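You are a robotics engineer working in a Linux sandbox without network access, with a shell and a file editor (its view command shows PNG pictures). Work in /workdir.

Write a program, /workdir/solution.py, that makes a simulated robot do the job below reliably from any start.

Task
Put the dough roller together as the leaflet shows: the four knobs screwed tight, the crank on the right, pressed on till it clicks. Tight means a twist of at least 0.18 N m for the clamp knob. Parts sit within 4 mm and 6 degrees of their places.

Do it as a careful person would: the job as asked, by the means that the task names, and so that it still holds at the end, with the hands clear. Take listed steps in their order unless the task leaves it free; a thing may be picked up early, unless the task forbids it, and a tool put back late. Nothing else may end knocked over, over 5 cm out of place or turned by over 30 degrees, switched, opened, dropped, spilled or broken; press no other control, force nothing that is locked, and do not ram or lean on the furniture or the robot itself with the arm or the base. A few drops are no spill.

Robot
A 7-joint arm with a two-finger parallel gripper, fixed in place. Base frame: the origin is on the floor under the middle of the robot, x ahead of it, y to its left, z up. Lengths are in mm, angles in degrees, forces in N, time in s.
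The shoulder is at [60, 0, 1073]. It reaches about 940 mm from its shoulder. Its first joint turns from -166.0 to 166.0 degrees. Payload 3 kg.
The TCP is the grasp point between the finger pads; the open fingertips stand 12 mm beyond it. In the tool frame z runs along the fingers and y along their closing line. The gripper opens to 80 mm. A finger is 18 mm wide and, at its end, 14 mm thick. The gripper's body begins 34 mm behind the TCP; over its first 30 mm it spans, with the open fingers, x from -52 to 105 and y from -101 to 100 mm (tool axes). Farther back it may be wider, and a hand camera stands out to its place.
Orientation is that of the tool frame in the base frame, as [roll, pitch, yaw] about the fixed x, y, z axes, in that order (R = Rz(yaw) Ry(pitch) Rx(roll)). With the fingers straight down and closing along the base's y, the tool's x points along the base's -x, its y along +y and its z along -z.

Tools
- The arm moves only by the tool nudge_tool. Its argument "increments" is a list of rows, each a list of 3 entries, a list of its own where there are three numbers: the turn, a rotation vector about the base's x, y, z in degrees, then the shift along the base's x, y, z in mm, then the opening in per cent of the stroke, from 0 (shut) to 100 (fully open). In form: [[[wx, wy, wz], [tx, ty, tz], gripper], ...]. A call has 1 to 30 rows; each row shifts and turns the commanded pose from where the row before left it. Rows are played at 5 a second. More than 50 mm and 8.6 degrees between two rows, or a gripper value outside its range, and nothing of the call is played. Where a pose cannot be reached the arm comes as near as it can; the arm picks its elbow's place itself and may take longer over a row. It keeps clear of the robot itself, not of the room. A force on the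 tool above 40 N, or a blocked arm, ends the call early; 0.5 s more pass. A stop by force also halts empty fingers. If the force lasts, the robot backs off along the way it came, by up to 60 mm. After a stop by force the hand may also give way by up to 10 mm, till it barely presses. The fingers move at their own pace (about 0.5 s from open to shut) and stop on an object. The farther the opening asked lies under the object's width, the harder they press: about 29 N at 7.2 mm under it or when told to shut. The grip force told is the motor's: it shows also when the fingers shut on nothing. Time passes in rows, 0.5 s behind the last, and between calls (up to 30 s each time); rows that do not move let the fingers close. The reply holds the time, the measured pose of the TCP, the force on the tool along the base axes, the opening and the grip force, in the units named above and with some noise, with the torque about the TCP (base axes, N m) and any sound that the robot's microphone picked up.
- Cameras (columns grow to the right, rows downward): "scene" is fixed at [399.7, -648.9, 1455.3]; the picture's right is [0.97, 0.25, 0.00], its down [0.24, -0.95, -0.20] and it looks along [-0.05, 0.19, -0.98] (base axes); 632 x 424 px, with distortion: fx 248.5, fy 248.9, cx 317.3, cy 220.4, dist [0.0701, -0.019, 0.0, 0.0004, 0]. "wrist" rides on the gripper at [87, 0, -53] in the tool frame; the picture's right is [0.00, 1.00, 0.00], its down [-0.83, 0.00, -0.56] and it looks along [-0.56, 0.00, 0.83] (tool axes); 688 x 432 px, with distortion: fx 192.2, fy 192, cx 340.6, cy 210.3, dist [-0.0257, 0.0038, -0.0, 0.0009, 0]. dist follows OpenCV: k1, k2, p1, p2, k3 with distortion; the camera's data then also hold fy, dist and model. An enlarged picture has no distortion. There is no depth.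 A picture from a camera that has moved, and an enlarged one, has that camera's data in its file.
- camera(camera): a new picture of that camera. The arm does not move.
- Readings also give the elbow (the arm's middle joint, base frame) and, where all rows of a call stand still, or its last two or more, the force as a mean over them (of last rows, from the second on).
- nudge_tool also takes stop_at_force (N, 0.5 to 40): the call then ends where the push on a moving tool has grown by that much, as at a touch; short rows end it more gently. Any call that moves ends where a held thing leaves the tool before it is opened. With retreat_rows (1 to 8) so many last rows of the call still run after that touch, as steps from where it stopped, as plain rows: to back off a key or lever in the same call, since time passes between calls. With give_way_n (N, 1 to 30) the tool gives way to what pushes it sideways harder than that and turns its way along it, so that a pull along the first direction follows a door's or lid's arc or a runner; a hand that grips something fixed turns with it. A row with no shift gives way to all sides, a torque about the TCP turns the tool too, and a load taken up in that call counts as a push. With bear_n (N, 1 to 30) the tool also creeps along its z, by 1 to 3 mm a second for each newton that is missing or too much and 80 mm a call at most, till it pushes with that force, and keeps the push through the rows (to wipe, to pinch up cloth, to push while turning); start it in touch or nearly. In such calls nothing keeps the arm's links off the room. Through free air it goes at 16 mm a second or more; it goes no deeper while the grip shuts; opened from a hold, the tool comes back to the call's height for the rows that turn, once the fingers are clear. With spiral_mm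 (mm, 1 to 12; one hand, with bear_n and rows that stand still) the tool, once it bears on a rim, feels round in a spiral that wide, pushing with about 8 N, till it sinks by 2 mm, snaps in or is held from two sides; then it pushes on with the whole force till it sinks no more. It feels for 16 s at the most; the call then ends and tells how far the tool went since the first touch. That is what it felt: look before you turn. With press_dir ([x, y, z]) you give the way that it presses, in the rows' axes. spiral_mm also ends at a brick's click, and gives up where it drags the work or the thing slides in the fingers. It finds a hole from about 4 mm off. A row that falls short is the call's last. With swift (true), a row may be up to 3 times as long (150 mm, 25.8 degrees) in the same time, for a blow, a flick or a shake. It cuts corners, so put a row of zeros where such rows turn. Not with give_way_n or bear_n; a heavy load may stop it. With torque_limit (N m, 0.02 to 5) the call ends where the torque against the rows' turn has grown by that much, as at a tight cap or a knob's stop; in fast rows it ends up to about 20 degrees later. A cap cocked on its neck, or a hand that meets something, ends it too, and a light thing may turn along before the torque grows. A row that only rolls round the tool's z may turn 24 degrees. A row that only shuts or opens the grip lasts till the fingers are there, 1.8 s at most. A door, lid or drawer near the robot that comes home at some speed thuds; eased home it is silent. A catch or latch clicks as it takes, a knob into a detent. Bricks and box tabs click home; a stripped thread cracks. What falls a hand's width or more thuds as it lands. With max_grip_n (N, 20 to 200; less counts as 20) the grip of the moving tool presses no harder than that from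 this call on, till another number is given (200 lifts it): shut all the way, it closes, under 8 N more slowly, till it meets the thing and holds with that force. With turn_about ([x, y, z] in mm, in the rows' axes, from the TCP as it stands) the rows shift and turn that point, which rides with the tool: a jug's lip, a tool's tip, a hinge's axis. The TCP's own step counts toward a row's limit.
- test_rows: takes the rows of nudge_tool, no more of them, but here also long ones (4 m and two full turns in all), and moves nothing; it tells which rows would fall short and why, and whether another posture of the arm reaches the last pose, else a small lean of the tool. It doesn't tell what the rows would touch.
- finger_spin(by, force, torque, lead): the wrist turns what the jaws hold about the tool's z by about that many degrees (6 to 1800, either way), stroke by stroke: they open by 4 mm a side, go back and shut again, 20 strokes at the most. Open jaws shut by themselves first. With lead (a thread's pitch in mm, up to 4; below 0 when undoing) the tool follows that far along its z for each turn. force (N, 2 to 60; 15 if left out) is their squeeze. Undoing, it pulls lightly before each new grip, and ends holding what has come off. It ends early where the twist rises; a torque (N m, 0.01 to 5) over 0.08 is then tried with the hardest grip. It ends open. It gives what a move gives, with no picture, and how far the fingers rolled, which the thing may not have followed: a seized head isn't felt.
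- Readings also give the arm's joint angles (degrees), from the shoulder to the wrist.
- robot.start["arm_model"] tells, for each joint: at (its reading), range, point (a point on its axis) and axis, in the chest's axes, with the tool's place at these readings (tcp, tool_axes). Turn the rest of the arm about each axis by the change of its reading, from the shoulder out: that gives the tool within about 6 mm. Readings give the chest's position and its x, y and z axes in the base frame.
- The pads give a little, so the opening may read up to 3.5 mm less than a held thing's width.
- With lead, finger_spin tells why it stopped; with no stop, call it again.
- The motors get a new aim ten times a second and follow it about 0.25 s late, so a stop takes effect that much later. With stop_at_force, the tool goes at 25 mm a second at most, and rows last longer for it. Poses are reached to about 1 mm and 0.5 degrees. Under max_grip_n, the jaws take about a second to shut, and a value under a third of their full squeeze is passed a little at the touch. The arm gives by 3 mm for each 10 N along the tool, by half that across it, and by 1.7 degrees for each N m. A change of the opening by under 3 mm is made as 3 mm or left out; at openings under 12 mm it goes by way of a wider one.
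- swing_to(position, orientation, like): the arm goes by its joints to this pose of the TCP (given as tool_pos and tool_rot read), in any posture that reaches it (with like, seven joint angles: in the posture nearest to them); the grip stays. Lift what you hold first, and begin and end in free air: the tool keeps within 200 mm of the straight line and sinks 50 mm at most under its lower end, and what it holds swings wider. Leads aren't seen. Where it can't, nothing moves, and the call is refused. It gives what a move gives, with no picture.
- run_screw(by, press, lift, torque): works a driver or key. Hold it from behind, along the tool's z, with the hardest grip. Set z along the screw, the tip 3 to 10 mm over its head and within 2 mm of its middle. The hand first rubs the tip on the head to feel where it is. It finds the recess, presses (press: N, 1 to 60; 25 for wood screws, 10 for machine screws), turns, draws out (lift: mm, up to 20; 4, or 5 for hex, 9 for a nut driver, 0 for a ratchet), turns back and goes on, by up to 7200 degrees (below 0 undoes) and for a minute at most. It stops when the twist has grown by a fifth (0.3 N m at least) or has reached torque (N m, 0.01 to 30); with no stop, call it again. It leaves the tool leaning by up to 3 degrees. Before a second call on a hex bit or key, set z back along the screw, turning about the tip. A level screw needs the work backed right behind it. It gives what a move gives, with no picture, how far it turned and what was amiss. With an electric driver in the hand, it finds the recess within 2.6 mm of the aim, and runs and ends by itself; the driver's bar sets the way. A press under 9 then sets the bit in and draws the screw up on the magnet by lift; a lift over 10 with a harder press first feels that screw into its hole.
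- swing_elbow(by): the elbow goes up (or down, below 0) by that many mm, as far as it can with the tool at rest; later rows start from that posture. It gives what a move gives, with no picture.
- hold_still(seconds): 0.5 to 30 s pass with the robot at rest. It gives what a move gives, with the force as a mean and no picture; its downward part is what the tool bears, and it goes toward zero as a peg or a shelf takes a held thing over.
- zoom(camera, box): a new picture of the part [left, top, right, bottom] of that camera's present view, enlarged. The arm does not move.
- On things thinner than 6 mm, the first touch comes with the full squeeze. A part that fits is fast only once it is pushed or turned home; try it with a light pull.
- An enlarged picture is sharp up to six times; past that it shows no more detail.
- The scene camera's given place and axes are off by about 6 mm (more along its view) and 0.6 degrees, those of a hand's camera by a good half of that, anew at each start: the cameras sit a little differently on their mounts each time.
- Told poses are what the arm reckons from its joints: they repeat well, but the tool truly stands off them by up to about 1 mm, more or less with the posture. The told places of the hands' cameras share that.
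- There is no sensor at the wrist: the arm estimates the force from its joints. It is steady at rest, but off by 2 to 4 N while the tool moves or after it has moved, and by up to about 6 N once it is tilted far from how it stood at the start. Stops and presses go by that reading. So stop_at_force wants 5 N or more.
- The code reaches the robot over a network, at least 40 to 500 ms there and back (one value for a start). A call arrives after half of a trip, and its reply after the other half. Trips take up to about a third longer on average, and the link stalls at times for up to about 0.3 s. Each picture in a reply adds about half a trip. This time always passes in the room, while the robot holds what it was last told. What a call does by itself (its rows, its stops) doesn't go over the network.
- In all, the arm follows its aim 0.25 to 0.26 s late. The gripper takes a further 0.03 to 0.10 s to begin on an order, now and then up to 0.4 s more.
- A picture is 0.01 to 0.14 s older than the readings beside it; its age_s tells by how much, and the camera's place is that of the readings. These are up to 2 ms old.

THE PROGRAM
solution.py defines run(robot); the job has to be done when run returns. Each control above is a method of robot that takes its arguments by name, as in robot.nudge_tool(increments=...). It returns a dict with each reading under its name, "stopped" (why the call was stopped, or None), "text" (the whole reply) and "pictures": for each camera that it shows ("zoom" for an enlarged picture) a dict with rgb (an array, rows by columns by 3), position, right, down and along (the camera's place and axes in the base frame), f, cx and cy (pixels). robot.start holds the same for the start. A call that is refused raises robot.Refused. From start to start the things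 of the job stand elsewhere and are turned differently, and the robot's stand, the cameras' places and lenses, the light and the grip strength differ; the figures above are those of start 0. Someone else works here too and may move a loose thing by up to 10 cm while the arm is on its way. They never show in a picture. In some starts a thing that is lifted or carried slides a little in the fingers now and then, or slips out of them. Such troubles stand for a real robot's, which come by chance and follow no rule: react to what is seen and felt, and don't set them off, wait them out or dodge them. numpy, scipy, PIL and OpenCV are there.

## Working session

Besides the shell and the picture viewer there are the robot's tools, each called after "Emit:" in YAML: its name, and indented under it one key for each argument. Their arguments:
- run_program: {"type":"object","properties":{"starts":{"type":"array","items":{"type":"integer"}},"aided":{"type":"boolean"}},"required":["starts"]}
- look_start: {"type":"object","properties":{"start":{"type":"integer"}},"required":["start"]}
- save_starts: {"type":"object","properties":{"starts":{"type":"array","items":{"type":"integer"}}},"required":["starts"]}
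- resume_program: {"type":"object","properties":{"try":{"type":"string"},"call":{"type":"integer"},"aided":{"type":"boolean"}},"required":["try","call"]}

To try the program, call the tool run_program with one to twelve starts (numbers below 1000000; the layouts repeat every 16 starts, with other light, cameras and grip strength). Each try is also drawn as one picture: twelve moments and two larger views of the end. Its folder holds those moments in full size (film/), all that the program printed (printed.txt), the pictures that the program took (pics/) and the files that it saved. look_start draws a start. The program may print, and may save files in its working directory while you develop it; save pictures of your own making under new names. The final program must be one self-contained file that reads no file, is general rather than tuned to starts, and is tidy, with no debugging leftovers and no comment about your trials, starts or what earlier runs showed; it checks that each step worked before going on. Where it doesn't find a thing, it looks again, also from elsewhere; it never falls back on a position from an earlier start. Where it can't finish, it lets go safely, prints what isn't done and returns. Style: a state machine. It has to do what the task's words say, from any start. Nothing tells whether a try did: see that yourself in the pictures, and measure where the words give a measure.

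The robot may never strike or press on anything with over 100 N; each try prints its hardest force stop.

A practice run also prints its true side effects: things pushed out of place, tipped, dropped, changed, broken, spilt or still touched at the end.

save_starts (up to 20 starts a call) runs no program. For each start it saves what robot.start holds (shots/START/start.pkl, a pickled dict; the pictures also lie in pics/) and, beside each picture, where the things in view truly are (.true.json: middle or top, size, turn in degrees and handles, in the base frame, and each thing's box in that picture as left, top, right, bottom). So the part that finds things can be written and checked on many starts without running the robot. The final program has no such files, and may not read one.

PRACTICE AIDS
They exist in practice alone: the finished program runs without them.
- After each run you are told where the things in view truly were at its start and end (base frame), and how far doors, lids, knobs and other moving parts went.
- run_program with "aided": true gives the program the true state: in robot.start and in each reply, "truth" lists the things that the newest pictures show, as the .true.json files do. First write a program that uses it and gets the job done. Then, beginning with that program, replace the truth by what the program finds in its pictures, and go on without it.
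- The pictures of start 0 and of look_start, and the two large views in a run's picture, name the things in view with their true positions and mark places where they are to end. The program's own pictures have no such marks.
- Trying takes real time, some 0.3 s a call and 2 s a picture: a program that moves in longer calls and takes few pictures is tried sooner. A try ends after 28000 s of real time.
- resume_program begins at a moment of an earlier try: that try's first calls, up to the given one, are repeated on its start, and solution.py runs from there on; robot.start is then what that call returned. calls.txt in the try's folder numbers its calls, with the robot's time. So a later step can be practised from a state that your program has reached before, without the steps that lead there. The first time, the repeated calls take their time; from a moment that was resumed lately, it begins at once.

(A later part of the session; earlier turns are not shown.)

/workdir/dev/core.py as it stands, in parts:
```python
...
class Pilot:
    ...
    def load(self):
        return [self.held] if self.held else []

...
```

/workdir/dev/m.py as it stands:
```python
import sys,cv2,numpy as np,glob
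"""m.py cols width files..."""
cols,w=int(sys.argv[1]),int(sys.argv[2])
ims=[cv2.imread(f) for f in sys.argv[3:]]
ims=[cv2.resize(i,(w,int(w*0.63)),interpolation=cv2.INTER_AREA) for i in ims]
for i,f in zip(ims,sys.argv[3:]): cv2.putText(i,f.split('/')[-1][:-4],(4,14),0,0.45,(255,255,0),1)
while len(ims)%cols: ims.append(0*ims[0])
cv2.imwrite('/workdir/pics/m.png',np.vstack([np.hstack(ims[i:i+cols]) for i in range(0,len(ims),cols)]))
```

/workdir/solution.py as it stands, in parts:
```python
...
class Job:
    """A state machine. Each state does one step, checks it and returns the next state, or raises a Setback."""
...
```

```bash
cd /workdir && cat src/g_plan.py && cat src/z_debug.py && cat build.py
```

```text
# --------------------------------------------------------------------------
# Planning: how to take a part, fit it or put it down, and where to look from
# --------------------------------------------------------------------------

MAX_LEAN = 62.0                     # of the fingers, from the vertical
LEAST_ROOM, AMPLE_ROOM = 1.5, 25.0
APPROACH = 65.0                     # the hand comes in straight over this distance
STANDOFF = 9.0                      # a part is lined up this far from where it enters
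MAX_DROP = 14.0                     # a part is let go so high at most, if the hand reaches below it
SIGHT = unit([-0.3, 0, 1])          # a line of sight that passes the fingers, in tool axes

Grasp = namedtuple("Grasp", "grip opening")
# seat: the part's pose in the frame; depth: how far out it is let go; end: the tool's last pose
Insertion = namedtuple("Insertion", "seat depth end")


def cheapest(options, refine, tries):
    """The best of (cost, option) pairs as (cost, result); refine(option) gives a further cost and the result."""
    best = (np.inf, None)
    for cost, option in sorted(options, key=lambda pair: pair[0])[:tries]:
        if cost > best[0] - 0.3:
            break
        extra, result = refine(option)
        if cost + extra < best[0]:
            best = (cost + extra, result)
    return best


def crowding(room):
    return np.inf if room < LEAST_ROOM else max(0, 5 - room) ** 2 / 6


def drawn_back(T, mm):
    return shifted(T, -mm * T[:3, 2])


def hand_at(T, opening):
    return Thing(make_hand(round(min(opening, STROKE)), True), T)


def share_seen(thing, eye, others):
    """How much of a thing's outline the other things leave in view."""
    E = thing.shape.outline(apply(inv(thing.pose), eye))
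    hidden = np.zeros(len(E), bool)
    for shape, T in others:
        hidden |= shape.hides(apply(inv(T), eye), apply(inv(T) @ thing.pose, E[:, :3]), 0.0)
    return 1 - E[hidden, 6].sum() / E[:, 6].sum()


class Planner:
    def __init__(self, arm, scene):
        self.arm, self.scene = arm, scene

    def effort(self, T):
        """How awkward a tool pose is for the arm."""
        lean = angle_between(T[:3, 2], -Z)
        return np.inf if lean > MAX_LEAN else (lean / 35) ** 2 + (T[2, 1] / 0.4) ** 2 + self.arm.posture(T)[1]

    def room(self, things, far, but=None):
        """How far things are from the table and all that is on it, or far if that is less."""
        others = self.scene.everything(but)
        for thing in things:
            far = gap(thing, others, min(far, lowest(thing) - self.scene.level))
        return far

    def way_in(self, T, opening, but=None):
        """The room that the open hand has at T and on its way there."""
        return self.room([hand_at(drawn_back(T, mm), opening) for mm in (0, 18, 40, APPROACH)], 6.0, but)

    def posture(self, *way, present=None):
        """The best posture from which to take the tool through some poses, as (cost over the easiest, joints)."""
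        def refine(q):
            room = AMPLE_ROOM
            for T in way[::-1]:
                q, before = self.arm.posture(T, q)[0], q
                if q is None or np.abs(q - before).max() > 90:
                    return np.inf, None
                room = self.room([self.arm.links(q)[0]], room)
            return crowding(room / 4), q

        postures, costs = self.arm.postures(way[-1])
        if present is not None:
            costs = costs + 5 * (np.abs(postures - present)[:, :6].max(1) > 40)
        return cheapest(zip(costs - min(costs, default=0), postures), refine, 80)

    def grasp(self, thing, use, tried=()):
        """The best way to take a loose part; use(held, width) tells what it costs to go on from there."""
        floor = max(self.scene.level, lowest(thing))

        def refine(grip):
            T, held = thing.pose @ grip.tool, Thing(thing.shape, inv(grip.tool))
            ways = []
            for opening in sorted({min(grip.width + spare, STROKE) for spare in (20, 12, 7)}, reverse=True):
                hand = hand_at(T, opening)
                room = gap(hand, [thing], min(6.0, lowest(hand) - floor + 1))
                if room > LEAST_ROOM:
                    room = min(room, self.way_in(T, opening, thing) - 0.5)
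                ways.append((crowding(room), opening))
                if room > 4:
                    break
            cost, opening = min(ways, key=lambda way: way[0])
            if np.isfinite(cost):
                cost += self.posture(drawn_back(T, APPROACH), T)[0]
            if np.isfinite(cost):
                fingers = Thing(make_hand(round(grip.width)), np.eye(4))
                cost += 3 * (1 - share_seen(held, self.arm.mount[:3, 3], [fingers])) ** 2 + use(held, grip.width)[0]
            return cost, Grasp(grip, opening)

        options = []
        for grip in grips_of(thing.shape):
            T = thing.pose @ grip.tool
            if T[2, 2] < -0.4 and lowest(hand_at(T, grip.width + 7)) > floor + LEAST_ROOM:
                again = sum(np.all(np.less(apart(T, other), (10, 25))) for other in tried)
                options.append((grip.cost + self.effort(T) + 2 * again, grip))
        return cheapest([pair for pair in options if np.isfinite(pair[0])], refine, 500)

    def tool_for(self, seat, held, out):
        """The tool's pose that holds a part so many mm out of its seat."""
        return self.scene.frame @ shifted(seat, out * JOINTS[held.shape].way) @ inv(held.pose)

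    def insertion(self, held, width, present=None):
        """The best way to bring a held part to a free seat, or to keep to a present one."""
        joint = JOINTS[held.shape]

        def refine(seat):
            last, best = seat @ pose(R=turn(Z, -joint.twist)), (np.inf, None)
            way = self.tool_for(seat, held, joint.mouth + STANDOFF), self.tool_for(last, held, joint.stop)
            for early in np.arange(0, joint.early + 1, 3):
                if early / 15 < best[0]:
                    room = self.way_in(self.tool_for(last, held, joint.stop + early), width + 8)
                    turning = [self.tool_for(seat @ pose(R=turn(Z, -angle)), held, joint.mouth)
                               for angle in range(0, joint.twist + 1, 20)]
                    if room > LEAST_ROOM:
                        room = self.room([hand_at(T, width) for T in turning], room)
                    best = min(best, (early / 15 + crowding(room), Insertion(seat, joint.stop + early, way[1])),
                               key=lambda pair: pair[0])
            if not best[1]:
                return best
            return best[0] + self.posture(*way)[0] + self.effort(way[1]) * bool(joint.twist), best[1]

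        options = []
        for seat in (pose(p, R) for p in self.scene.free_seats(held.shape) for R in joint.turns):
            T = self.tool_for(seat, held, joint.stop)
            if T[2, 2] < -0.4:
                topples = 2 * max(0, seat[2, 0]) if held.shape is CRANK else 0
                change = 0 if present is None else sum(apart(seat, present)) / 15
                options.append((self.effort(T) + topples + change, seat))
        return cheapest([pair for pair in options if np.isfinite(pair[0])], refine, 12)

    def free_spots(self, size):
        """Places with so much room all round, on the board or on the table between the things; the most open ones."""
        scene, spots = self.scene, []

        def clearance(P, things):
            return np.min([shape.distance(apply(inv(T), P + 8 * Z)) for shape, T in things], axis=0)

        ground = [scene.machine()[0], *scene.around.values()]
        hull = cv2.convexHull(np.float32([c[:2] for thing in ground for c in corners(thing)]))
        P = scene.frame[:3, 3] + np.mgrid[-440:441:20, -440:441:20, 0:1].reshape(3, -1).T
        P = P[[cv2.pointPolygonTest(hull, (p[0], p[1]), True) > size for p in P.tolist()]]
        P = P[clearance(P, scene.everything()) > size]
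        if BOARD in scene.around:
            grid = itertools.product(np.arange(size - 105, 60 - size, 15), np.arange(size - 125, 125 - size, 15))
            Q = apply(scene.around[BOARD].pose, np.reshape([(x, y, BOARD_H) for x, y in grid], (-1, 3)))
            P = np.vstack([P, Q[clearance(Q, scene.standing()) > size]])
        reach = np.linalg.norm((P - self.arm.shoulder)[:, :2], axis=1)
        for p in P[np.argsort((reach - 520) ** 2 / 300 - np.minimum(clearance(P, scene.standing()), 160))]:
            if len(spots) < 10 and all(np.linalg.norm(p - spot) > 50 for spot in spots):
                spots.append(p)
        return spots

    @staticmethod
    def attitudes(held, width):
        """How a held part can be let go on a level place: the cost, the tool's tilt and how far the part drops."""
        tilts = np.arange(-55, 56, 2.5)
        ups = np.outer(np.sin(np.radians(tilts)), X) - np.outer(np.cos(np.radians(tilts)), Z)
        part, hand = ((apply(T, shape.probe) @ ups.T).min(0) for shape, T in (held, hand_at(np.eye(4), width + 8)))
        drops, found = np.maximum(0, part - hand + LEAST_ROOM + 1), []
        for axis, angle, slack, work in STANDS[held.shape]:
            off = np.abs(np.degrees(np.arccos(np.clip(ups @ held.pose[:3, :3] @ axis, -1, 1))) - angle)
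            costs = work + 3 * off / slack + (tilts / 45) ** 2 + drops / 2
            found += sorted(np.c_[costs, tilts, drops][(off < slack) & (drops < MAX_DROP)].tolist())[:1]
        return found

    def easing(self, held, width):
        """The cost of putting a held part down, wherever that may be."""
        return min(self.attitudes(held, width), default=[np.inf])

    def resting(self, held, width, source):
        """The tool's pose that puts a held part down where it is easy to take again, or else where it came from."""
        def access(T):
            return crowding(self.way_in(T, width + 8)) + self.posture(shifted(T, 35 * Z), T)[0]

        def refine(T):
            cost, part = access(T), T @ held.pose
            if np.isfinite(cost) and held.shape in (TALL, TOP, KNOB) and abs(part[2, 2]) < 0.6:
                again = pose(part[:3, 3] + 12 * Z, pointing_down(heading(part[:3, 2]), 45))     # from its upper end
                cost += min(self.effort(again) + access(again), 9) - 2
            return cost, T

        attitudes, spots, options = self.attitudes(held, width), self.free_spots(held.shape.radius + 12), []
        for (cost, tilt, drop), (rank, spot), yaw in itertools.product(attitudes, enumerate(spots), range(0, 360, 30)):
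            T = pose(R=pointing_down(self.arm.azimuth(spot) + yaw, tilt))
            part = Thing(held.shape, T @ held.pose)
            T[:3, 3] = spot - (*middle(part)[:2], lowest(part) - drop)
            options.append((cost + self.effort(T) + rank / 10, T))
        best = cheapest([pair for pair in options if np.isfinite(pair[0])], refine, 200)
        return best if np.isfinite(best[0]) else cheapest([(0, source @ inv(held.pose))], refine, 1)

    def view_pose(self, target, yaw, tilt, distance):
        """A tool pose from which the camera sees the target; yaw counts from the way out from the robot."""
        R = pointing_down(self.arm.azimuth(target) + yaw, tilt)
        return pose(target - R @ (SIGHT * distance + self.arm.mount[:3, 3]), R)

    def vantages(self, thing, distance, riders, avoid=()):
        """Two tool poses with a free view of a thing from different sides; riders(T) is the hand with its load."""
        target, places = middle(thing), []
        others = [t for t in self.scene.standing() if np.linalg.norm(middle(t) - target) > 8]
        for yaw, tilt in itertools.product(range(-135, 181, 45), (-15, 5, 25)):
            for farther in (0, 50, 100):
                T = self.view_pose(target, yaw, tilt, distance + farther)
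                q, cost = self.arm.posture(T)
                if q is not None and self.room(riders(T, q), AMPLE_ROOM) >= AMPLE_ROOM:
                    cost += farther / 60 + 8 * (1 - share_seen(thing, (T @ self.arm.mount)[:3, 3], others))
                    cost += sum(np.all(np.less(apart(T, other), (60, 15))) for other in avoid)
                    places.append((cost, T, q, T[:3, :3] @ SIGHT))
                    break

        def pair_cost(pair):
            (a, _, qa, first), (b, _, qb, second) = pair
            travel = np.abs(qa - self.arm.joints).max() + np.abs(qb - qa).max()
            return a + b + travel / 150 + (max(0, 45 - angle_between(first, second)) / 10) ** 2

        return [place[1] for place in min(itertools.permutations(places, 2), key=pair_cost, default=places)]


def log(*items):  # dbg
    def text(x):  # dbg
        if isinstance(x, Support): return "s%.2f/m%.0f/n%d" % x  # dbg
        if isinstance(x, np.ndarray) and x.shape == (4, 4): return "[%.1f %.1f %.1f | %.1f %.1f %.1f]" % (*x[:3, 3], *Rotation.from_matrix(x[:3, :3]).as_euler("xyz", degrees=True))  # dbg
        if isinstance(x, (np.ndarray, list, tuple)): return "(" + " ".join(map(text, x)) + ")"  # dbg
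        return "%.2f" % x if isinstance(x, (float, np.floating)) else str(x)  # dbg
    LOG.append(" ".join(map(text, items)))  # dbg
    if ECHO: print(LOG[-1], file=ECHO[0], flush=True)  # dbg
LOG, ECHO = [], []  # dbg
import warnings; warnings.filterwarnings("ignore", "Gimbal")  # dbg
def cpu():  # dbg
    import time  # dbg
    return "cpu %.0f wall %.0f" % (time.process_time() - T0[0], time.time() - T0[1])  # dbg
import time; T0 = (time.process_time(), time.time())  # dbg
TRUTH, SHOTS = [[]], [0]  # dbg
NAMES = {"frame": "roller frame", "tall block": "tall bearing block", "top block": "top bearing block", "knob": "clamp knob", "board": "parts board"}  # dbg
def truly(thing):  # dbg
    c = apply(thing.pose, {"frame": (0, 0, 72), "drive roller": (9, 0, 0), "crank": (27, 0, 36), "board": (0, 0, 11), "leaflet": (0, 82, 133)}.get(thing.shape.name, (0, 0, 0)))  # dbg
    L = [c - x["centre"] for x in TRUTH[0] if x["name"] == NAMES.get(thing.shape.name, thing.shape.name)]  # dbg
    return "err(%.1f %.1f %.1f)" % tuple(min(L, key=np.linalg.norm)) if L else ""  # dbg
def shot(tag, view, things):  # dbg
    if not ECHO: return  # dbg
    im = view.rgb[..., ::-1].copy()  # dbg
    for t in things:  # dbg
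        if t.shape is CRADLE: continue  # dbg
        for uv in Edges(view, *t, [o for o in things if o is not t and o.shape not in (BOARD, CRADLE)]).uv if not any(t is c for c in view.cover) else view.project(apply(t.pose, t.shape.outline(apply(inv(t.pose), view.eye))[:, :3]))[0]:  # dbg
            cv2.circle(im, tuple(np.round(np.clip(uv, -99, 999) * 16).astype(int)), 12, (0, 255, 0), -1, cv2.LINE_AA, 4)  # dbg
    SHOTS[0] += 1; cv2.imwrite("s%03d_%s.jpg" % (SHOTS[0], tag), im); log("    shot", SHOTS[0], tag)  # dbg
QUICK = False  # dbg
STRESS = {}  # dbg
DROPPED = set()  # dbg
def stress(job):  # dbg
    arm, name = job.arm, job.shape.name; key = (name, len(job.scene.fitted))  # dbg
    if key in DROPPED or sum(k[0] == name for k in DROPPED) >= STRESS.get(name, 0): return  # dbg
    DROPPED.add(key); rng = np.random.default_rng()  # dbg
    arm.line(shifted(arm.aim, rng.uniform(10, 60) * Z) @ pose(R=turn(X, rng.uniform(-25, 25)) @ turn(Y, rng.uniform(-20, 20))))  # dbg
    log("  DROP", job.pilot.riders(arm.tool)[1].pose)  # dbg
    arm.grip(job.pilot.width + 14); arm.grip(0); job.pilot.check_load()  # dbg
def trace(trouble):  # dbg
    import traceback  # dbg
    if not isinstance(trouble, Setback): log("BUG", traceback.format_exc()); print(traceback.format_exc())  # dbg
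CALLS = [0]  # dbg
def pack(x):  # dbg
    if isinstance(x, Thing): return ("THING", x.shape.name, x.pose)  # dbg
    if isinstance(x, Shape): return ("SHAPE", x.name)  # dbg
    if isinstance(x, list): return [pack(y) for y in x]  # dbg
    if isinstance(x, dict): return {k.name: pack(v) for k, v in x.items()}  # dbg
    if isinstance(x, Insertion): return ("INS", *x)  # dbg
    if isinstance(x, Grasp): return ("GRASP", tuple(x.grip), x.opening)  # dbg
    return x  # dbg
def keep(job, state):  # dbg
    import pickle  # dbg
    if not ECHO or not job.scene: return  # dbg
    skip = ("arm", "scene", "pilot", "plan", "views", "robot", "reply", "lens", "find_frame", "next_step", "carry", "align", "check")  # dbg
    d = {n: {k: pack(v) for k, v in vars(o).items() if k not in skip} for n, o in (("job", job), ("scene", job.scene), ("pilot", job.pilot), ("arm", job.arm))}  # dbg
    if job.plan and job.plan.room([job.arm.links(job.arm.joints)[0]], 30.0) < 30: log("  FOREARM", job.plan.room([job.arm.links(job.arm.joints)[0]], 30.0), job.arm.joints)  # dbg
    pickle.dump((CALLS[0], state.__name__, d), open("states.pkl", "ab")); log("    call", CALLS[0])  # dbg
def run(robot, plain=run):  # dbg
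    class Tap:  # dbg
        start, Refused = robot.start, robot.Refused  # dbg
        def __getattr__(self, name):  # dbg
            def call(**kw):  # dbg
                CALLS[0] += 1; reply = getattr(robot, name)(**kw)  # dbg
                t = reply.get("truth")  # dbg
                if t and reply.get("pictures"): TRUTH[0] = t.get("things", t) if isinstance(t, dict) else t  # dbg
                for l in reply["text"].splitlines():  # dbg
                    if l.startswith("heard"): log("  HEARD", l)  # dbg
                if reply.get("stopped") and ("blocked" in reply["stopped"] or "limit at" in reply["stopped"]): log("  STOP", name, str(kw)[:300], reply["text"].replace("\n", " | "))  # dbg
                return reply  # dbg
            return call  # dbg
    ECHO.append(open("log.txt", "w"))  # dbg
    plain(Tap())  # dbg
    print(cpu())  # dbg
"""build.py [-|--final|experiment.py|--resume RUN CALL [experiment.py|parts]]: concatenates src/*.py into dev/core.py and solution.py"""
import sys,glob
core=''.join(open(f).read() for f in sorted(glob.glob('/workdir/src/[a-z]_*.py')))
open('/workdir/dev/core.py','w').write(core)
a=sys.argv[1:]
if a==['--final']:
    open('/workdir/solution.py','w').write('\n'.join(l for l in core.split('\n') if not l.endswith('# dbg')).rstrip()+'\n')
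elif a[:1]==['--resume']:
    x=a[3] if len(a)>3 else ''
    open('/workdir/solution.py','w').write(core+'\nRESUME=(%r,%s)\nSTOP=%s\n'%(a[1],a[2],[int(x)] if x.isdigit() else [])+(open(x).read() if x.endswith('.py') else '')+open('/workdir/dev/resume_tail.py').read())
elif a!=['-']:
    open('/workdir/solution.py','w').write(open(a[0]).read() if a else core)
```

```bash
cd /workdir && cat src/f_scene.py
```

```text
# --------------------------------------------------------------------------
# What is known about the table
# --------------------------------------------------------------------------

SURE, LIKELY = 0.85, 0.66       # how well edges and colours must bear a sighting out

Sighting = namedtuple("Sighting", "thing support")


def flat(mm, degrees, height=0.3):
    """The stiffness of something that stands flat on the table."""
    return stiffness_of((mm, mm, height, 0.002, 0.002, degrees))


def appraise(shape, starts, views, stiffness, others, reaches=(4, 3, 2, 1.2, 0.8, 0.8), least=0.4):
    """The best of the fits from several starts."""
    poses = [fit(shape, T @ phase, views, stiffness, others, reaches) for T in starts for phase in shape.phases]
    return max((Sighting(Thing(shape, T), edge_support(shape, T, views, others, least)) for T in poses),
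               key=lambda sighting: sighting.support.merit if sighting.support.views else -np.inf)


def with_twins(thing):
    return [thing.pose] + [thing.pose @ twin for twin in thing.shape.twins]


def right_way_up(block, views, others):
    """A top block, turned over if need be: its upper face is grooved if the shade varies in the middle of it."""
    side = np.sign(block.pose[2, 2])
    P = apply(block.pose, [(x, y, side * TOP_H / 2) for x in (-3, 0, 3) for y in range(-19, 20)])
    grooved = 0.0
    for view in views:
        if angle_between(view.eye - P.mean(0), side * block.pose[:3, 2]) < 58 and view.shows(P, others).all():
            light = sample(log_colour(view.rgb), view.project(P)[0].reshape(3, -1, 2))[..., 2].mean(0)
            steps = np.abs(np.diff(light))
            grooved += min(2 * steps[10:-10].sum() - steps.sum(), 1.2) - 0.6
    return Thing(TOP, with_twins(block)[int(grooved * side > 0)])


def collar(T, views, things):
    """Above 0 if the views show a yellow ring on a grey shaft at a roller's +x end, below if not; 0 if it is hidden."""
    bands = (((100.3, 101.1, 101.9), 9.6), ((110, 112, 114), 6.0))
    others, found = [Thing(PLAIN if shape is DRIVE else shape, U) for shape, U in things], []
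    for view in views:
        out = unit(apply(inv(T), view.eye) * (0, 1, 1))
        P = apply(T, [x * X + r * turn(X, angle) @ out for xs, r in bands for x in xs for angle in range(-40, 41, 20)])
        if view.shows(P, others).all():
            brass, steel = sample(log_colour(view.rgb), view.project(P)[0].reshape(2, -1, 2)).mean(1)
            found.append((brass - steel) @ (-1, 1, 0) - 0.1)
    return max(found, default=0)


def sight_frame(view, levels, table=None):
    """What may be the frame in a view, the best first."""
    clues = Clues(view, np.mean(levels), table)
    found = [appraise(FRAME, [T], [view], flat(15, 5, 15), (), (8, 6, 5, 4, 3, 2, 1.5, 1))
             for blob in clues.blobs(RED, np.mean(levels), 4000) for _, T in clues.match(FRAME, blob, levels)
             if clues.likeness(FRAME, T)[0] > 0.4]
    return sorted((s for s in found if s.support.views), key=lambda s: -s.support.share)


def table_colour(views, frame):
    P = apply(frame, [(x, y, 0) for x in range(-100, 101, 10) for y in (-110, -100, 100, 110)])
    spots = [sample(log_colour(view.rgb), view.project(P)[0][None])[0][view.shows(P, [Thing(FRAME, frame)])]
             for view in views]
    return np.median(np.vstack(spots), axis=0)


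def rough_calibration(views, frame, table):
    """The frame's pose and the camera's offset that explain where the views show the frame."""
    A, b, yaws = [np.c_[0 * np.eye(3), 0.1 * np.eye(3)], np.c_[0.05 * np.eye(3), 0 * np.eye(3)]], [0 * X] * 2, [0]
    for view in views:
        for thing, support in sight_frame(view, frame[2, 3] + np.array([-12, 0, 12]), table)[:1]:
            d = difference(thing.pose, frame)
            if support.share > 0.45 and np.linalg.norm(d[:3]) < 60 and abs(d[5]) < 0.2:
                A.append(np.c_[np.eye(3), -view.cam[:3, :3]])
                b.append(d[:3])
                yaws.append(d[5])
    solution = np.linalg.lstsq(np.vstack(A), np.concatenate(b), rcond=None)[0]
    return moved(frame, np.r_[solution[:3], 0, 0, np.median(yaws)]), pose(solution[3:])


def best_calibration(near, far, guesses):
    """Calibrates from each guess of the frame and the correction; the best support, frame and correction."""
    results = []
    for frame, correction in guesses:
        for _ in range(4):
            frame, correction = calibrate(near + far, frame, correction)
        results.append((edge_support(FRAME, frame, near), frame, correction))
    support, frame, correction = max(results, key=lambda result: result[0].merit)
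    return support, *calibrate(near + far, frame, correction)


class Scene:
    def __init__(self, frame, table):
        self.frame, self.table = frame, table
        self.fitted = []        # parts on the frame, in the frame's axes
        self.loose = []         # parts that lie about
        self.around = {}        # board, cradle and leaflet by their shapes

    @property
    def level(self):
        return self.frame[2, 3]

    def machine(self, frame=None):
        frame = self.frame if frame is None else frame
        return [Thing(FRAME, frame)] + [Thing(shape, frame @ T) for shape, T in self.fitted]

    def everything(self, but=None):
        return [t for t in [*self.machine(), *self.loose, *self.around.values()] if t is not but]

    def standing(self, but=None):
        """The things that can hide a part."""
        return [t for t in self.everything(but) if t.shape not in (BOARD, CRADLE)]

    def free_seats(self, shape):
        taken = [T[:3, 3] for other, T in self.fitted if other is shape]
        return [seat for seat in JOINTS[shape].seats if all(np.linalg.norm(seat - p) > 20 for p in taken)]

    def missing(self, shape):
        return len(self.free_seats(shape)) - sum(t.shape is shape for t in self.loose)

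    def forget(self, thing):
        self.loose = [t for t in self.loose if t is not thing]

    def near_frame(self, p):
        return np.linalg.norm(p[:2] - self.frame[:2, 3]) < 700

    def within_reach(self, p):
        return self.near_frame(p) and np.linalg.norm(p[:2]) < REACH

    def on_frame(self, thing):
        return thing.pose[2, 3] > self.level + SHAFT_Z - 10

    def follow_frame(self, views, guesses=()):
        """Measures the frame anew, which may have slid; false if the views show that it is somewhere else."""
        starts = [self.frame, *(self.frame @ pose(mm * X) for mm in (-5, 5)), *guesses]
        found = [appraise(FRAME, [T], views, flat(2, 0.7, 0.01), self.machine(T)[1:] + self.loose, least=0.08)
                 for T in starts]
        frame, support = max(found, key=lambda s: s.support.share + 0.04 * (s is found[0]))
        log("  frame", support, difference(frame.pose, self.frame)[[0, 1, 5]] * (1, 1, 57.3), truly(frame), [s.support.share for s in found[:3]])  # dbg
        if support.share > 0.5 and support.merit > 50:      # a glimpse of it isn't enough to go by
            self.frame = frame.pose
        return support.share > 0.5 or not found[0].support.views

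    def seek_frame(self, views):
        """Where the views suggest the frame, not far from where it was."""
        shape, starts = make_machine(self.fitted, heading(self.frame[:3, 0])), []
        for view in views:
            centre, depth = view.project(self.frame[:3, 3] + FRAME.lift * Z)
            near = np.linalg.norm(np.indices(view.rgb.shape[1::-1]).T - centre, axis=2) < 150 * view.f / depth
            found = Clues(view, self.level, self.table).match(shape, np.argwhere(near)[:, ::-1], [self.level])
            starts += [T @ pose(mm * X) for _, T in found for mm in range(-24, 25, 12)]
        return [fit(FRAME, T, views, flat(15, 5, 0.01), self.machine(T)[1:], (10, 8, 6, 5, 4, 3)) for T in starts]

    def find_large(self, shape, views):
        """Looks for the board or the leaflet."""
        others = self.standing(self.around.get(shape))
        guesses = []
        for view in views:
            clues = Clues(view, self.level, self.table, others)
            guesses += [(score * (view.project(T[:3, 3] + shape.lift * Z)[1] / view.f) ** 2, T)
                        for blob in clues.blobs(shape.colour, self.level + shape.lift, 12000 if shape is BOARD else 500)
                        for score, T in clues.match(shape, blob, [self.level])
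                        if self.near_frame(T[:3, 3]) and not overlap(Thing(shape, T), others[0], 10)]
        starts = [T for _, T in sorted(guesses, key=lambda guess: -guess[0])[:6]]
        if starts:
            thing, support = appraise(shape, starts, views, flat(15, 6), others, (14, 12, 9, 6, 4, 3, 2, 1), 0.25)
            thing, support = appraise(shape, with_twins(thing), views, flat(4, 2), others, least=0.25)
            log("  large", shape.name, thing.pose, support, truly(thing))  # dbg
            if support.share > 0.35:
                self.around[shape] = thing

    def note_cradle(self):
        """The cradle lies under the rollers."""
        poses = [t.pose for t in self.loose if t.shape in ROLLERS]
        if poses and CRADLE not in self.around:
            x, y, _ = np.mean([T[:3, 3] for T in poses], axis=0)
            self.around[CRADLE] = Thing(CRADLE, pose((x, y, self.level), turn(Z, heading(poses[0][:3, 0]))))

    def tell_rollers_apart(self, views):
        """Takes the roller's end that looks most like it for the one with the collar."""
        rollers = [t for shape in ROLLERS for t in self.loose if t.shape is shape]
        if rollers and self.free_seats(DRIVE):
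            score, drive, T = max(((collar(T, views, self.standing()), t, T) for t in rollers
                                   for T in (t.pose, t.pose @ pose(R=turn(Z, 180)))), key=lambda end: end[0])
            log("  collar", score, T)  # dbg
            for t in rollers:
                self.forget(t)
                is_drive = t is drive and (score >= 0 or len(rollers) > 1)
                self.loose.append(Thing(DRIVE, T) if is_drive else Thing(PLAIN, t.pose))

    def judge(self, shape, T, views, others):
        """Fits a loose part from a guess and from its look-alikes."""
        stiffness = stiffness_of((5, 5, 1.5, 3, 3, 8) if shape in ROLLERS else (5, 5, 4, 6, 6, 8))
        first = appraise(shape, [T], views, stiffness, others)
        if first.support.share < 0.3 or (shape is CRANK and first.support.share > 0.8):
            return first
        thing, support = appraise(shape, with_twins(first.thing), views, stiffness, others)
        if shape is TOP and abs(thing.pose[2, 2]) > 0.8:
            thing = right_way_up(thing, views, others)
        return Sighting(thing, support)

    def has_room_for(self, thing):
        """Whether a part can lie there; up on the frame it may hang on the studs or lie in the grooves."""
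        others = [t for t in self.standing() if t.shape is thing.shape or not self.on_frame(thing)]
        return lowest(thing) > self.level - 7 and not any(overlap(thing, other) for other in others)

    def accept(self, sightings, clues, least):
        """Adds the sightings that the pictures bear out well enough, the best first."""
        added = []
        for thing, support in sorted(sightings, key=lambda s: -s.support.merit):
            looks = np.array([c.likeness(*thing) for c in clues])
            colour = looks[:, 0] @ looks[:, 1] / (looks[:, 1].sum() + 1e-6)
            trust = support.share + 0.3 * colour - 0.18 * (support.views < 2)
            if trust > least and self.missing(thing.shape) > 0 and self.has_room_for(thing):
                log("  seen", thing.shape.name, thing.pose, support, colour, truly(thing))  # dbg
                self.loose.append(thing)
                added.append(thing)
        for c in clues:
            c.erase(added)
        return added

    def review(self, views):
        """Measures the loose parts anew that the views show, drops those that are gone, looks for the missing."""
        shown = [t for t in self.loose if edge_support(*t, views, self.standing(t), 0.7).views]
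        again = [self.judge(*t, views, self.standing(t)) for t in shown]
        for thing in shown:
            self.forget(thing)
        clues = [Clues(view, self.level, self.table, self.standing()) for view in views]
        for least in (SURE, LIKELY):
            self.accept(again, clues, least)
            for group, c in itertools.product(((TALL, TOP, KNOB), ROLLERS, (CRANK,)), clues):
                while self.accept([s for shape in group if self.missing(shape) > 0
                                   for s in self.discover(shape, c, views)], clues, least):
                    pass
        self.tell_rollers_apart(views)
        self.note_cradle()
        if BOARD in self.around:
            board, support = appraise(BOARD, with_twins(self.around[BOARD]), views, flat(1.5, 0.7),
                                      self.standing(), least=0.05)
            if support.share > 0.45:
                self.around[BOARD] = board

    def discover(self, shape, clues, views):
        """Sightings of a shape wherever a view shows its colour."""
        height = self.level + 20
        return [self.judge(shape, T, views, self.standing())
                for blob in clues.blobs(shape.colour, height, 1200 if shape in ROLLERS else 70)
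                if len(blob) < 0.3 * clues.maps[0].size
                and self.within_reach(clues.view.on_plane(blob.mean(0), height)[0])
                for _, T in clues.match(shape, blob, [self.level + 5])[:3]
                if np.all(np.array(clues.likeness(shape, T)) > (-0.3 if shape is TALL else 0.1, 0.4))]
```

```bash
cd /workdir && cat dev/resume_tail.py && cat dev/ed.py && grep -n "refused" runs/05*/log.txt | head -40
```

```text
def unpack(x):
    shapes = {s.name: s for s in (FRAME, DRIVE, PLAIN, TALL, TOP, KNOB, CRANK, BOARD, LEAFLET, CRADLE)}
    if isinstance(x, tuple) and len(x) and isinstance(x[0], str):
        if x[0] == "THING": return Thing(shapes[x[1]], x[2])
        if x[0] == "SHAPE": return shapes[x[1]]
        if x[0] == "INS": return Insertion(*(list(x[1:]) + [None])[:3])
        if x[0] == "GRASP": return Grasp(Grip(*x[1]), x[2])
    if isinstance(x, list): return [unpack(y) for y in x]
    if isinstance(x, dict): return {shapes[k]: unpack(v) for k, v in x.items()}
    return x


def restore(robot):
    import pickle
    f = open("/workdir/runs/%s/states.pkl" % RESUME[0], "rb"); best = None
    while True:
        try: item = pickle.load(f)
        except EOFError: break
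        if item[0] == RESUME[1]: best = item
    _, name, d = best
    CALLS[0] = RESUME[1]
    arm = Arm.__new__(Arm); arm.robot = robot
    vars(arm).update({k: unpack(v) for k, v in d["arm"].items()})
    arm.lens = robot.camera(camera="wrist")["pictures"]["wrist"]; arm.wait(0.5)
    scene = Scene(None, None); vars(scene).update({k: unpack(v) for k, v in d["scene"].items()})
    pilot = Pilot(arm, scene); vars(pilot).update({k: unpack(v) for k, v in d["pilot"].items()})
    real = Arm.__init__; Arm.__init__ = lambda s, r: None
    job = Job(robot); Arm.__init__ = real
    vars(job).update({k: unpack(v) for k, v in d["job"].items()})
    job.arm, job.scene, job.pilot, job.plan, job.views = arm, scene, pilot, pilot.plan, []
    return job, getattr(job, name)


def resumed(robot):
    job, state = restore(robot)
    if "experiment" in globals(): return experiment(job)
    job.find_frame, first = state, job.find_frame
    if STOP:
        plain_step = job.next_step
        def next_step():
            STOP[0] -= 1
            return plain_step() if STOP[0] > 0 else None
        job.next_step = next_step
    job.run()


def run(robot, wrap=run):
    wrap(robot, resumed)
def sub(f,a,b,n=1):
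    f='/workdir/src/'+f if '/' not in f else f
    s=open(f).read(); assert s.count(a)>=1,(f,a)
    if n==1: assert s.count(a)==1,(f,a,s.count(a))
    open(f,'w').write(s.replace(a,b))
def between(f,a,b,new):
    """replaces from the start of a up to the start of b"""
    f='/workdir/src/'+f; s=open(f).read(); i=s.index(a); j=s.index(b,i+1) if b else len(s)
    open(f,'w').write(s[:i]+new+s[j:])
runs/050_start56/log.txt:8:swing refused
runs/050_start56/log.txt:628:swing refused
runs/050_start56/log.txt:729:swing refused
runs/050_start59/log.txt:836:swing refused
runs/050_start59/log.txt:838:swing refused
runs/051_start56/log.txt:8:swing refused
runs/051_start56/log.txt:351:swing refused
runs/051_start56/log.txt:394:swing refused
runs/051_start56/log.txt:396:swing refused
runs/051_start56/log.txt:430:swing refused
runs/051_start56/log.txt:474:swing refused
runs/051_start56/log.txt:476:swing refused
runs/051_start56/log.txt:510:swing refused
runs/051_start56/log.txt:554:swing refused
runs/051_start56/log.txt:556:swing refused
runs/051_start56/log.txt:590:swing refused
runs/051_start56/log.txt:631:swing refused
runs/051_start56/log.txt:635:swing refused
runs/051_start56/log.txt:637:swing refused
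runs/051_start59/log.txt:397:swing refused
runs/051_start59/log.txt:399:swing refused
runs/051_start59/log.txt:475:swing refused
runs/051_start59/log.txt:477:swing refused
runs/051_start59/log.txt:556:swing refused
runs/051_start59/log.txt:558:swing refused
runs/051_start59/log.txt:635:swing refused
runs/051_start59/log.txt:637:swing refused
runs/052_start56/log.txt:8:swing refused
runs/055_start72/log.txt:8:swing refused
runs/055_start79/log.txt:162:swing refused
runs/055_start79/log.txt:177:swing refused
runs/055_start79/log.txt:192:swing refused
runs/055_start79/log.txt:207:swing refused
runs/055_start79/log.txt:222:swing refused
runs/055_start79/log.txt:230:swing refused
```

```bash
cd /workdir && python3 build.py && cat >> solution.py <<'EOF'
Job.next_step = lambda self: None
EOF
sed -n 1,14p runs/055_start72/log.txt
```

```text
STATE find_frame 1.20 cpu 0 wall 3
frame [126.4 583.8 739.2 | -0.0 -0.0 163.8] s0.82/m494/n1 
STATE survey 7.20 cpu 8 wall 26
    call 5
  route room 25.00 to [140.4 713.7 1117.5 | -180.0 25.0 -96.5] up 0.00 down 0.00
  large leaflet [218.1 911.1 739.2 | 0.0 -0.0 -2.0] s0.76/m311/n1 
  route room 25.00 to [-251.9 619.4 1061.9 | -180.0 -10.0 -63.4] up 0.00 down 0.00
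swing refused
  route room 25.00 to [-62.2 682.6 1061.9 | 180.0 -10.0 -79.9] up 0.00 down 0.00
  route room 25.00 to [137.6 689.0 1061.9 | -180.0 -10.0 -96.5] up 0.00 down 0.00
  route room 25.00 to [330.9 638.2 1061.9 | 180.0 -10.0 -113.1] up 0.00 down 0.00
  route room 25.00 to [501.7 534.4 1061.9 | -180.0 -10.0 -129.7] up 0.00 down 0.00
  route room 25.00 to [65.4 589.9 995.5 | 180.0 -15.0 -6.5] up 0.00 down 0.00
  route room 25.00 to [194.0 575.3 993.3 | 180.0 20.0 -6.5] up 0.00 down 0.00
```

Emit:
run_program:
  starts: [72]

```text
start 72: the program ran to its end; ended at 260 s after 149 calls; force stops 0; side effects: none; picture: runs/056_start72/film.png
truly, at the start (base frame, mm): roller frame middle [127.0, 584.0, 812.0], turned 164.0 degrees; drive roller middle [-100.0, 590.0, 768.0], turned -12.0 degrees; plain roller middle [-180.0, 599.0, 768.0], turned -12.0 degrees; tall bearing block middle [485.0, 716.0, 769.0], turned -155.0 degrees; top bearing block middle [377.0, 496.0, 758.0], turned -166.0 degrees; tall bearing block middle [372.0, 676.0, 769.0], turned -65.0 degrees; top bearing block middle [412.0, 581.0, 758.0], turned 63.0 degrees; clamp knob middle [481.0, 505.0, 758.0], turned -2.0 degrees; clamp knob middle [535.0, 504.0, 758.0], turned -2.0 degrees; clamp knob middle [490.0, 607.0, 758.0], turned 81.0 degrees; clamp knob middle [537.0, 562.0, 758.0], turned -2.0 degrees; crank middle [550.0, 675.0, 755.0], turned -100.0 degrees
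truly, at the end (base frame, mm): roller frame middle [127.0, 584.0, 812.0], turned 164.0 degrees; drive roller middle [-100.0, 590.0, 768.0], turned -12.0 degrees; plain roller middle [-180.0, 599.0, 768.0], turned -12.0 degrees; tall bearing block middle [485.0, 716.0, 769.0], turned -155.0 degrees; top bearing block middle [377.0, 496.0, 758.0], turned -166.0 degrees; tall bearing block middle [372.0, 676.0, 769.0], turned -65.0 degrees; top bearing block middle [412.0, 581.0, 758.0], turned 63.0 degrees; clamp knob middle [481.0, 505.0, 758.0], turned -2.0 degrees; clamp knob middle [535.0, 504.0, 758.0], turned -2.0 degrees; clamp knob middle [490.0, 607.0, 758.0], turned 81.0 degrees; clamp knob middle [537.0, 562.0, 758.0], turned -2.0 degrees; crank middle [550.0, 675.0, 755.0], turned -100.0 degrees; leaflet middle [222.0, 993.0, 873.0], turned -1.0 degrees; roller cradle middle [-140.0, 600.0, 747.0], turned -12.0 degrees
)  # dbg
                           ~~~~~~~~~~~~~~~~~~~~^^^^^^
           ~~~~~~~~~~~~^^
Refused: it found no way there; nothing moved

During handling of the above exception, another exception occurred:

Traceback (most recent call last):
  File "solution.py", line 1822, in run
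    state = state()
  File "solution.py", line 1877, in survey
    far, near = pilot.overview(STATIONS), pilot.circle_frame()
                ~~~~~~~~~~~~~~^^^^^^^^^^
  File "solution.py", line 1737, in overview
    return [self.arm.look(self.station(aside, 10), 0, self.load()) for aside in asides]
                          ~~~~~~~~~~~~^^^^^^^^^^^
  File "solution.py", line 1730, in station
    self.travel(next(filter(self.is_free, places), places[-1]))
    ~~~~~~~~~~~^^^^^^^^^^^^^^^^^^^^^^^^^^^^^^^^^^^^^^^^^^^^^^^^
  File "solution.py", line 1689, in travel
    if np.any(np.greater(apart(T, arm.tool), (30, 6))) and not self.swing_over(way, 20, cruises):
                                                               ~~~~~~~~~~~~~~~^^^^^^^^^^^^^^^^^^
  File "solution.py", line 1683, in swing_over
    self.ensure(self.arm.swing(end, q))
                ~~~~~~~~~~~~~~^^^^^^^^
  File "solution.py", line 1075, in swing
    return all(go(self.links(between)[1], between) for between in way) and go(T, q)
                                                                           ~~^^^^^^
  File "solution.py", line 1064, in go
    done = self.take(self.robot.swing_to(position=T[:3, 3].tolist(), orientation=angles.tolist(),
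                     ~~~~~~~~~~~~~~~~~~~^^^^^^^^^^^^^^^^^^^^^^^^^^^^^^^^^^^^^^^^^^^^^^^^^^^^^^^^^
  File "solution.py", line 2347, in call
    CALLS[0] += 1; reply = getattr(robot, name)(**kw)  # dbg
                           ~~~~~~~~~~~~~~~~~~~~^^^^^^
Refused: it found no way there; nothing moved

Setback: it found no way there; nothing moved
Not done: fitting 1 x drive roller, fitting 2 x tall block, fitting 1 x plain roller, fitting 2 x top block, fitting 4 x knob, fitting 1 x crank.
cpu 113 wall 389
```

```bash
cd /workdir && grep -v "^  File\|^    [a-z~]\|^ *[~^]" runs/056_start72/log.txt | cut -c1-260 | head -60; grep -n "swing\|nudge" runs/055_start72/calls.txt | head -12 | cut -c1-600
```

```text
STATE find_frame 1.20 cpu 0 wall 2
frame [126.3 583.8 739.2 | 0.0 -0.0 163.9] s0.81/m486/n1 
STATE survey 6.70 cpu 7 wall 18
  route room 25.00 to [140.2 713.7 1117.6 | -180.0 25.0 -96.5] up 0.00 down 0.00
  large leaflet [218.1 911.0 739.2 | 0.0 -0.0 -2.0] s0.76/m313/n1 
  route room 25.00 to [-252.0 619.2 1061.9 | 180.0 -10.0 -63.3] up 0.00 down 0.00
swing refused it found no way there; nothing moved (79.50 16.40 4.50 98.20 -2.00 40.60 1.30) (114.44 35.32 3.45 67.16 -1.86 87.58 1.00)
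BUG Traceback (most recent call last):
                                         like=q.tolist()))
    CALLS[0] += 1; reply = getattr(robot, name)(**kw)  # dbg
Refused: it found no way there; nothing moved

During handling of the above exception, another exception occurred:

Traceback (most recent call last):
Refused: it found no way there; nothing moved

SETBACK it found no way there; nothing moved
STATE recover 17.70 cpu 7 wall 27
STATE find_frame 17.70 cpu 7 wall 27
frame [126.5 583.9 738.8 | 0.0 -0.0 163.9] s0.83/m503/n1 
STATE survey 22.10 cpu 14 wall 41
  route room 25.00 to [140.5 713.8 1117.2 | -180.0 25.0 -96.5] up 0.00 down 0.00
  large leaflet [218.1 911.2 738.8 | 0.0 -0.0 -1.9] s0.76/m310/n1 
  route room 25.00 to [-251.8 619.4 1061.5 | 180.0 -10.0 -63.4] up 0.00 down 0.00
swing refused it found no way there; nothing moved (84.20 16.30 -0.70 98.50 -0.10 40.10 0.30) (114.41 35.35 3.44 67.16 -1.86 87.54 1.00)
BUG Traceback (most recent call last):
                                         like=q.tolist()))
    CALLS[0] += 1; reply = getattr(robot, name)(**kw)  # dbg
Refused: it found no way there; nothing moved

During handling of the above exception, another exception occurred:

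Traceback (most recent call last):
Refused: it found no way there; nothing moved

SETBACK it found no way there; nothing moved
STATE recover 33.20 cpu 15 wall 52
STATE find_frame 33.20 cpu 15 wall 52
frame [126.1 583.5 739.1 | 0.0 -0.0 164.0] s0.82/m496/n1 
STATE survey 37.50 cpu 21 wall 63
  route room 25.00 to [139.9 713.4 1117.5 | 180.0 25.0 -96.5] up 0.00 down 0.00
  large leaflet [218.0 911.3 739.1 | -0.0 -0.0 -1.9] s0.75/m298/n1 
  route room 25.00 to [-252.3 618.7 1061.8 | 180.0 -10.0 -63.3] up 0.00 down 0.00
swing refused it found no way there; nothing moved (82.50 16.10 1.20 98.60 -0.80 40.10 0.70) (114.47 35.23 3.45 67.31 -1.86 87.51 1.00)
BUG Traceback (most recent call last):
                                         like=q.tolist()))
    CALLS[0] += 1; reply = getattr(robot, name)(**kw)  # dbg
Refused: it found no way there; nothing moved

During handling of the above exception, another exception occurred:

Traceback (most recent call last):
Refused: it found no way there; nothing moved
4:4 7.2 s swing_to
6:6 15.2 s swing_to
7:7 16.3 s nudge_tool
9:9 19.4 s nudge_tool
10:10 21.0 s nudge_tool
11:11 22.7 s nudge_tool
12:12 23.9 s nudge_tool
14:14 25.7 s swing_to
15:15 26.9 s nudge_tool
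17:17 29.5 s swing_to
18:18 31.4 s nudge_tool
20:20 33.2 s swing_to
```

View /workdir/runs/056_start72/film.png

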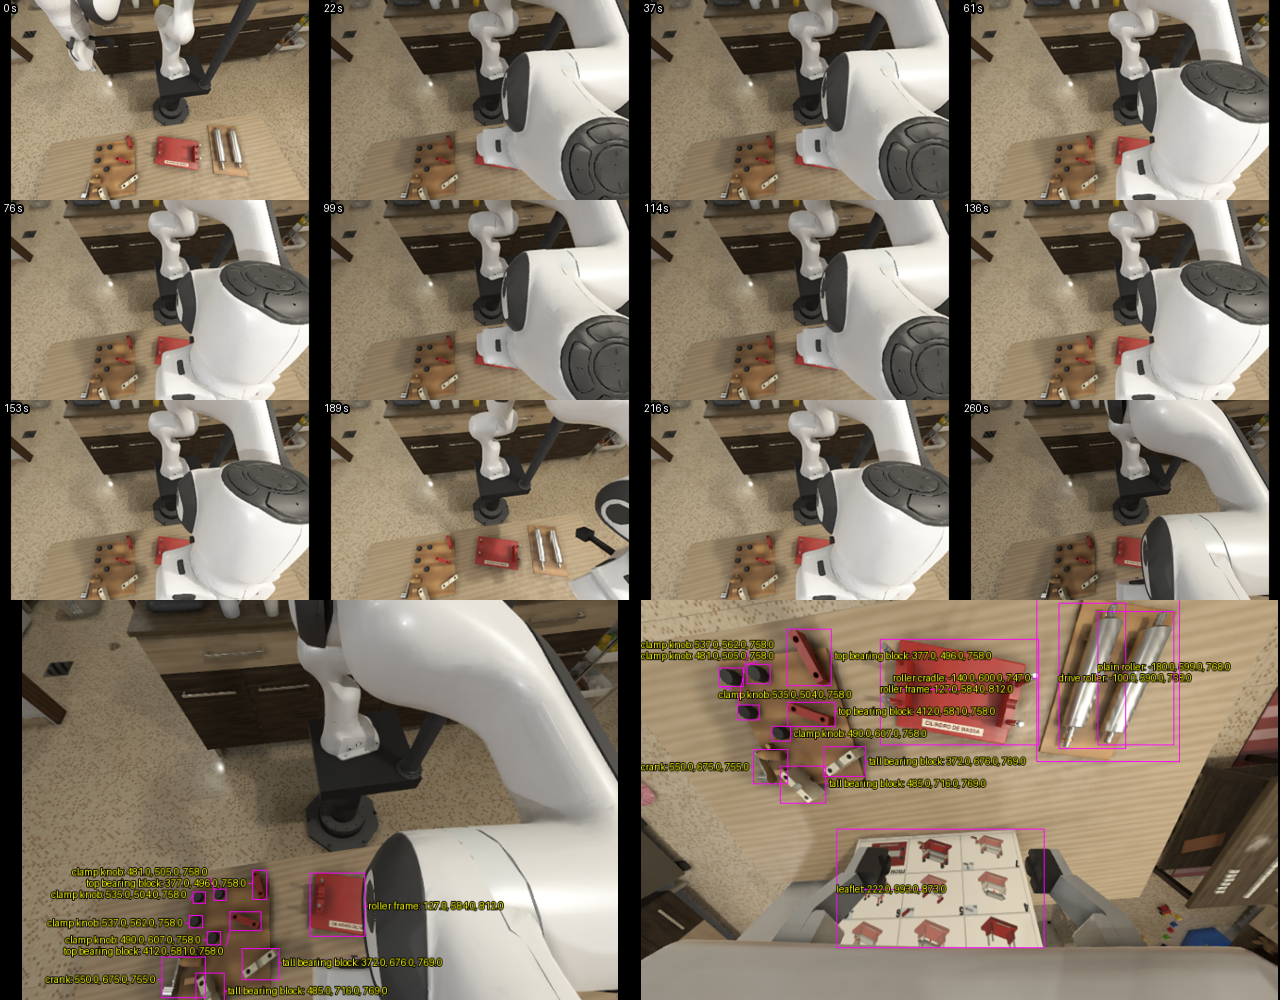

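```bash
cd /workdir && ls shots | head -40 | tr '\n' ' '; ls shots/8 shots/8/pics; python3 dev/m.py 4 480 $(for k in $(seq 0 15); do ls shots/$k/pics/*scene.png; done); python3 - <<'EOF'
import pickle,numpy as np
for k in range(16):
    s=pickle.load(open(f'/workdir/shots/{k}/start.pkl','rb'))
    p=s['pictures']['scene']
    print(k,np.round(p['position']),np.round(p['along'],2),np.round(s['tool_pos']),np.round(np.add(s['chest position'],s['arm_model']['point'][0])),s['joint angles'][0])
print(s.keys()); print(s['text'])
EOF
```

```text
0 1 10 11 12 13 14 15 2 3 4 5 6 7 71 8 9 shots/8:
pics
start.pkl

shots/8/pics:
000_scene.json
000_scene.png
000_scene.true.json
000_wrist.json
000_wrist.png
000_wrist.true.json
0 [ 400. -649. 1455.] [-0.05  0.19 -0.98] [ 116. -432. 1043.] [  60.   -0. 1073.] -80.7
1 [ 219.  649. 1295.] [-0.16 -0.21 -0.96] [ 181.  486. 1005.] [  60.    0. 1073.] 75.8
2 [  54.  500. 1296.] [ 0.62 -0.09 -0.78] [ 393.  209. 1049.] [  60.    0. 1073.] 32.3
3 [  54. -499. 1457.] [ 0.77  0.21 -0.6 ] [ 403.   80. 1067.] [  60.    0. 1073.] 12.7
4 [ 221.  498. 1456.] [ 0.13 -0.33 -0.94] [ 477.   89. 1041.] [  60.    0. 1073.] 11.8
5 [ 402.  496. 1457.] [ 0.31 -0.6  -0.74] [ 430. -197. 1003.] [  60.    0. 1073.] 4.7
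6 [ 398. -648. 1456.] [-0.3   0.35 -0.89] [ 240. -354. 1076.] [  60.    0. 1073.] -62.1
7 [  51. -647. 1296.] [ 0.25  0.46 -0.85] [ 324. -264. 1022.] [  60.    0. 1073.] -42.1
8 [ 220.  647. 1456.] [-0.03 -0.48 -0.88] [ 482.  205. 1082.] [  60.    0. 1073.] 25.4
9 [ 399. -647. 1455.] [-0.15  0.45 -0.88] [ -46. -434. 1045.] [  60.    0. 1073.] -101.8
10 [ 402. -495. 1299.] [ 0.38  0.87 -0.31] [ 551.   27. 1057.] [  60.    0. 1073.] 2.7
11 [ 219. -496. 1457.] [-0.21  0.73 -0.65] [ -31.  484. 1081.] [  60.    0. 1073.] 36.3
12 [ 400.  648. 1455.] [-0.01 -0.28 -0.96] [ 442.  109. 1008.] [  60.    0. 1073.] 14.4
13 [ 220.  648. 1456.] [-0.03 -0.4  -0.91] [ 486.  205. 1052.] [  60.    0. 1073.] 24.1
14 [ 400.  647. 1455.] [ 0.04 -0.47 -0.88] [ 183.  420. 1073.] [  60.    0. 1073.] 72.5
15 [ 400.  648. 1455.] [-0.08 -0.32 -0.94] [ 189.  324. 1048.] [  60.    0. 1073.] 67.3
dict_keys(['stopped', 'text', 't', 'tool_pos', 'tool_rot', 'contact_force', 'wrist_torque', 'gripper_width', 'grip_force', 'joint angles', 'elbow', 'chest position', 'chest axes', 'pictures', 'arm_model'])
t: 0.0
tool_pos: [188.7, 324.1, 1048.4]
tool_rot: [-179.9, -0.1, 179.9]
contact_force: [0.0, 0.0, 0.0]
wrist_torque: [0.0, 0.0, 0.0]
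gripper_width: 79.9
grip_force: 0.1
joint angles: [67.3, -34.6, 1.0, 155.2, 0.7, 59.5, 67.9]
elbow: [16.1, -102.0, 1379.9]
chest position: [-0.1, -0.0, 1073.0]
chest axes: [[1.0, 0.0, 0.0], [0.0, 1.0, 0.0], [0.0, 0.0, 1.0]]
```

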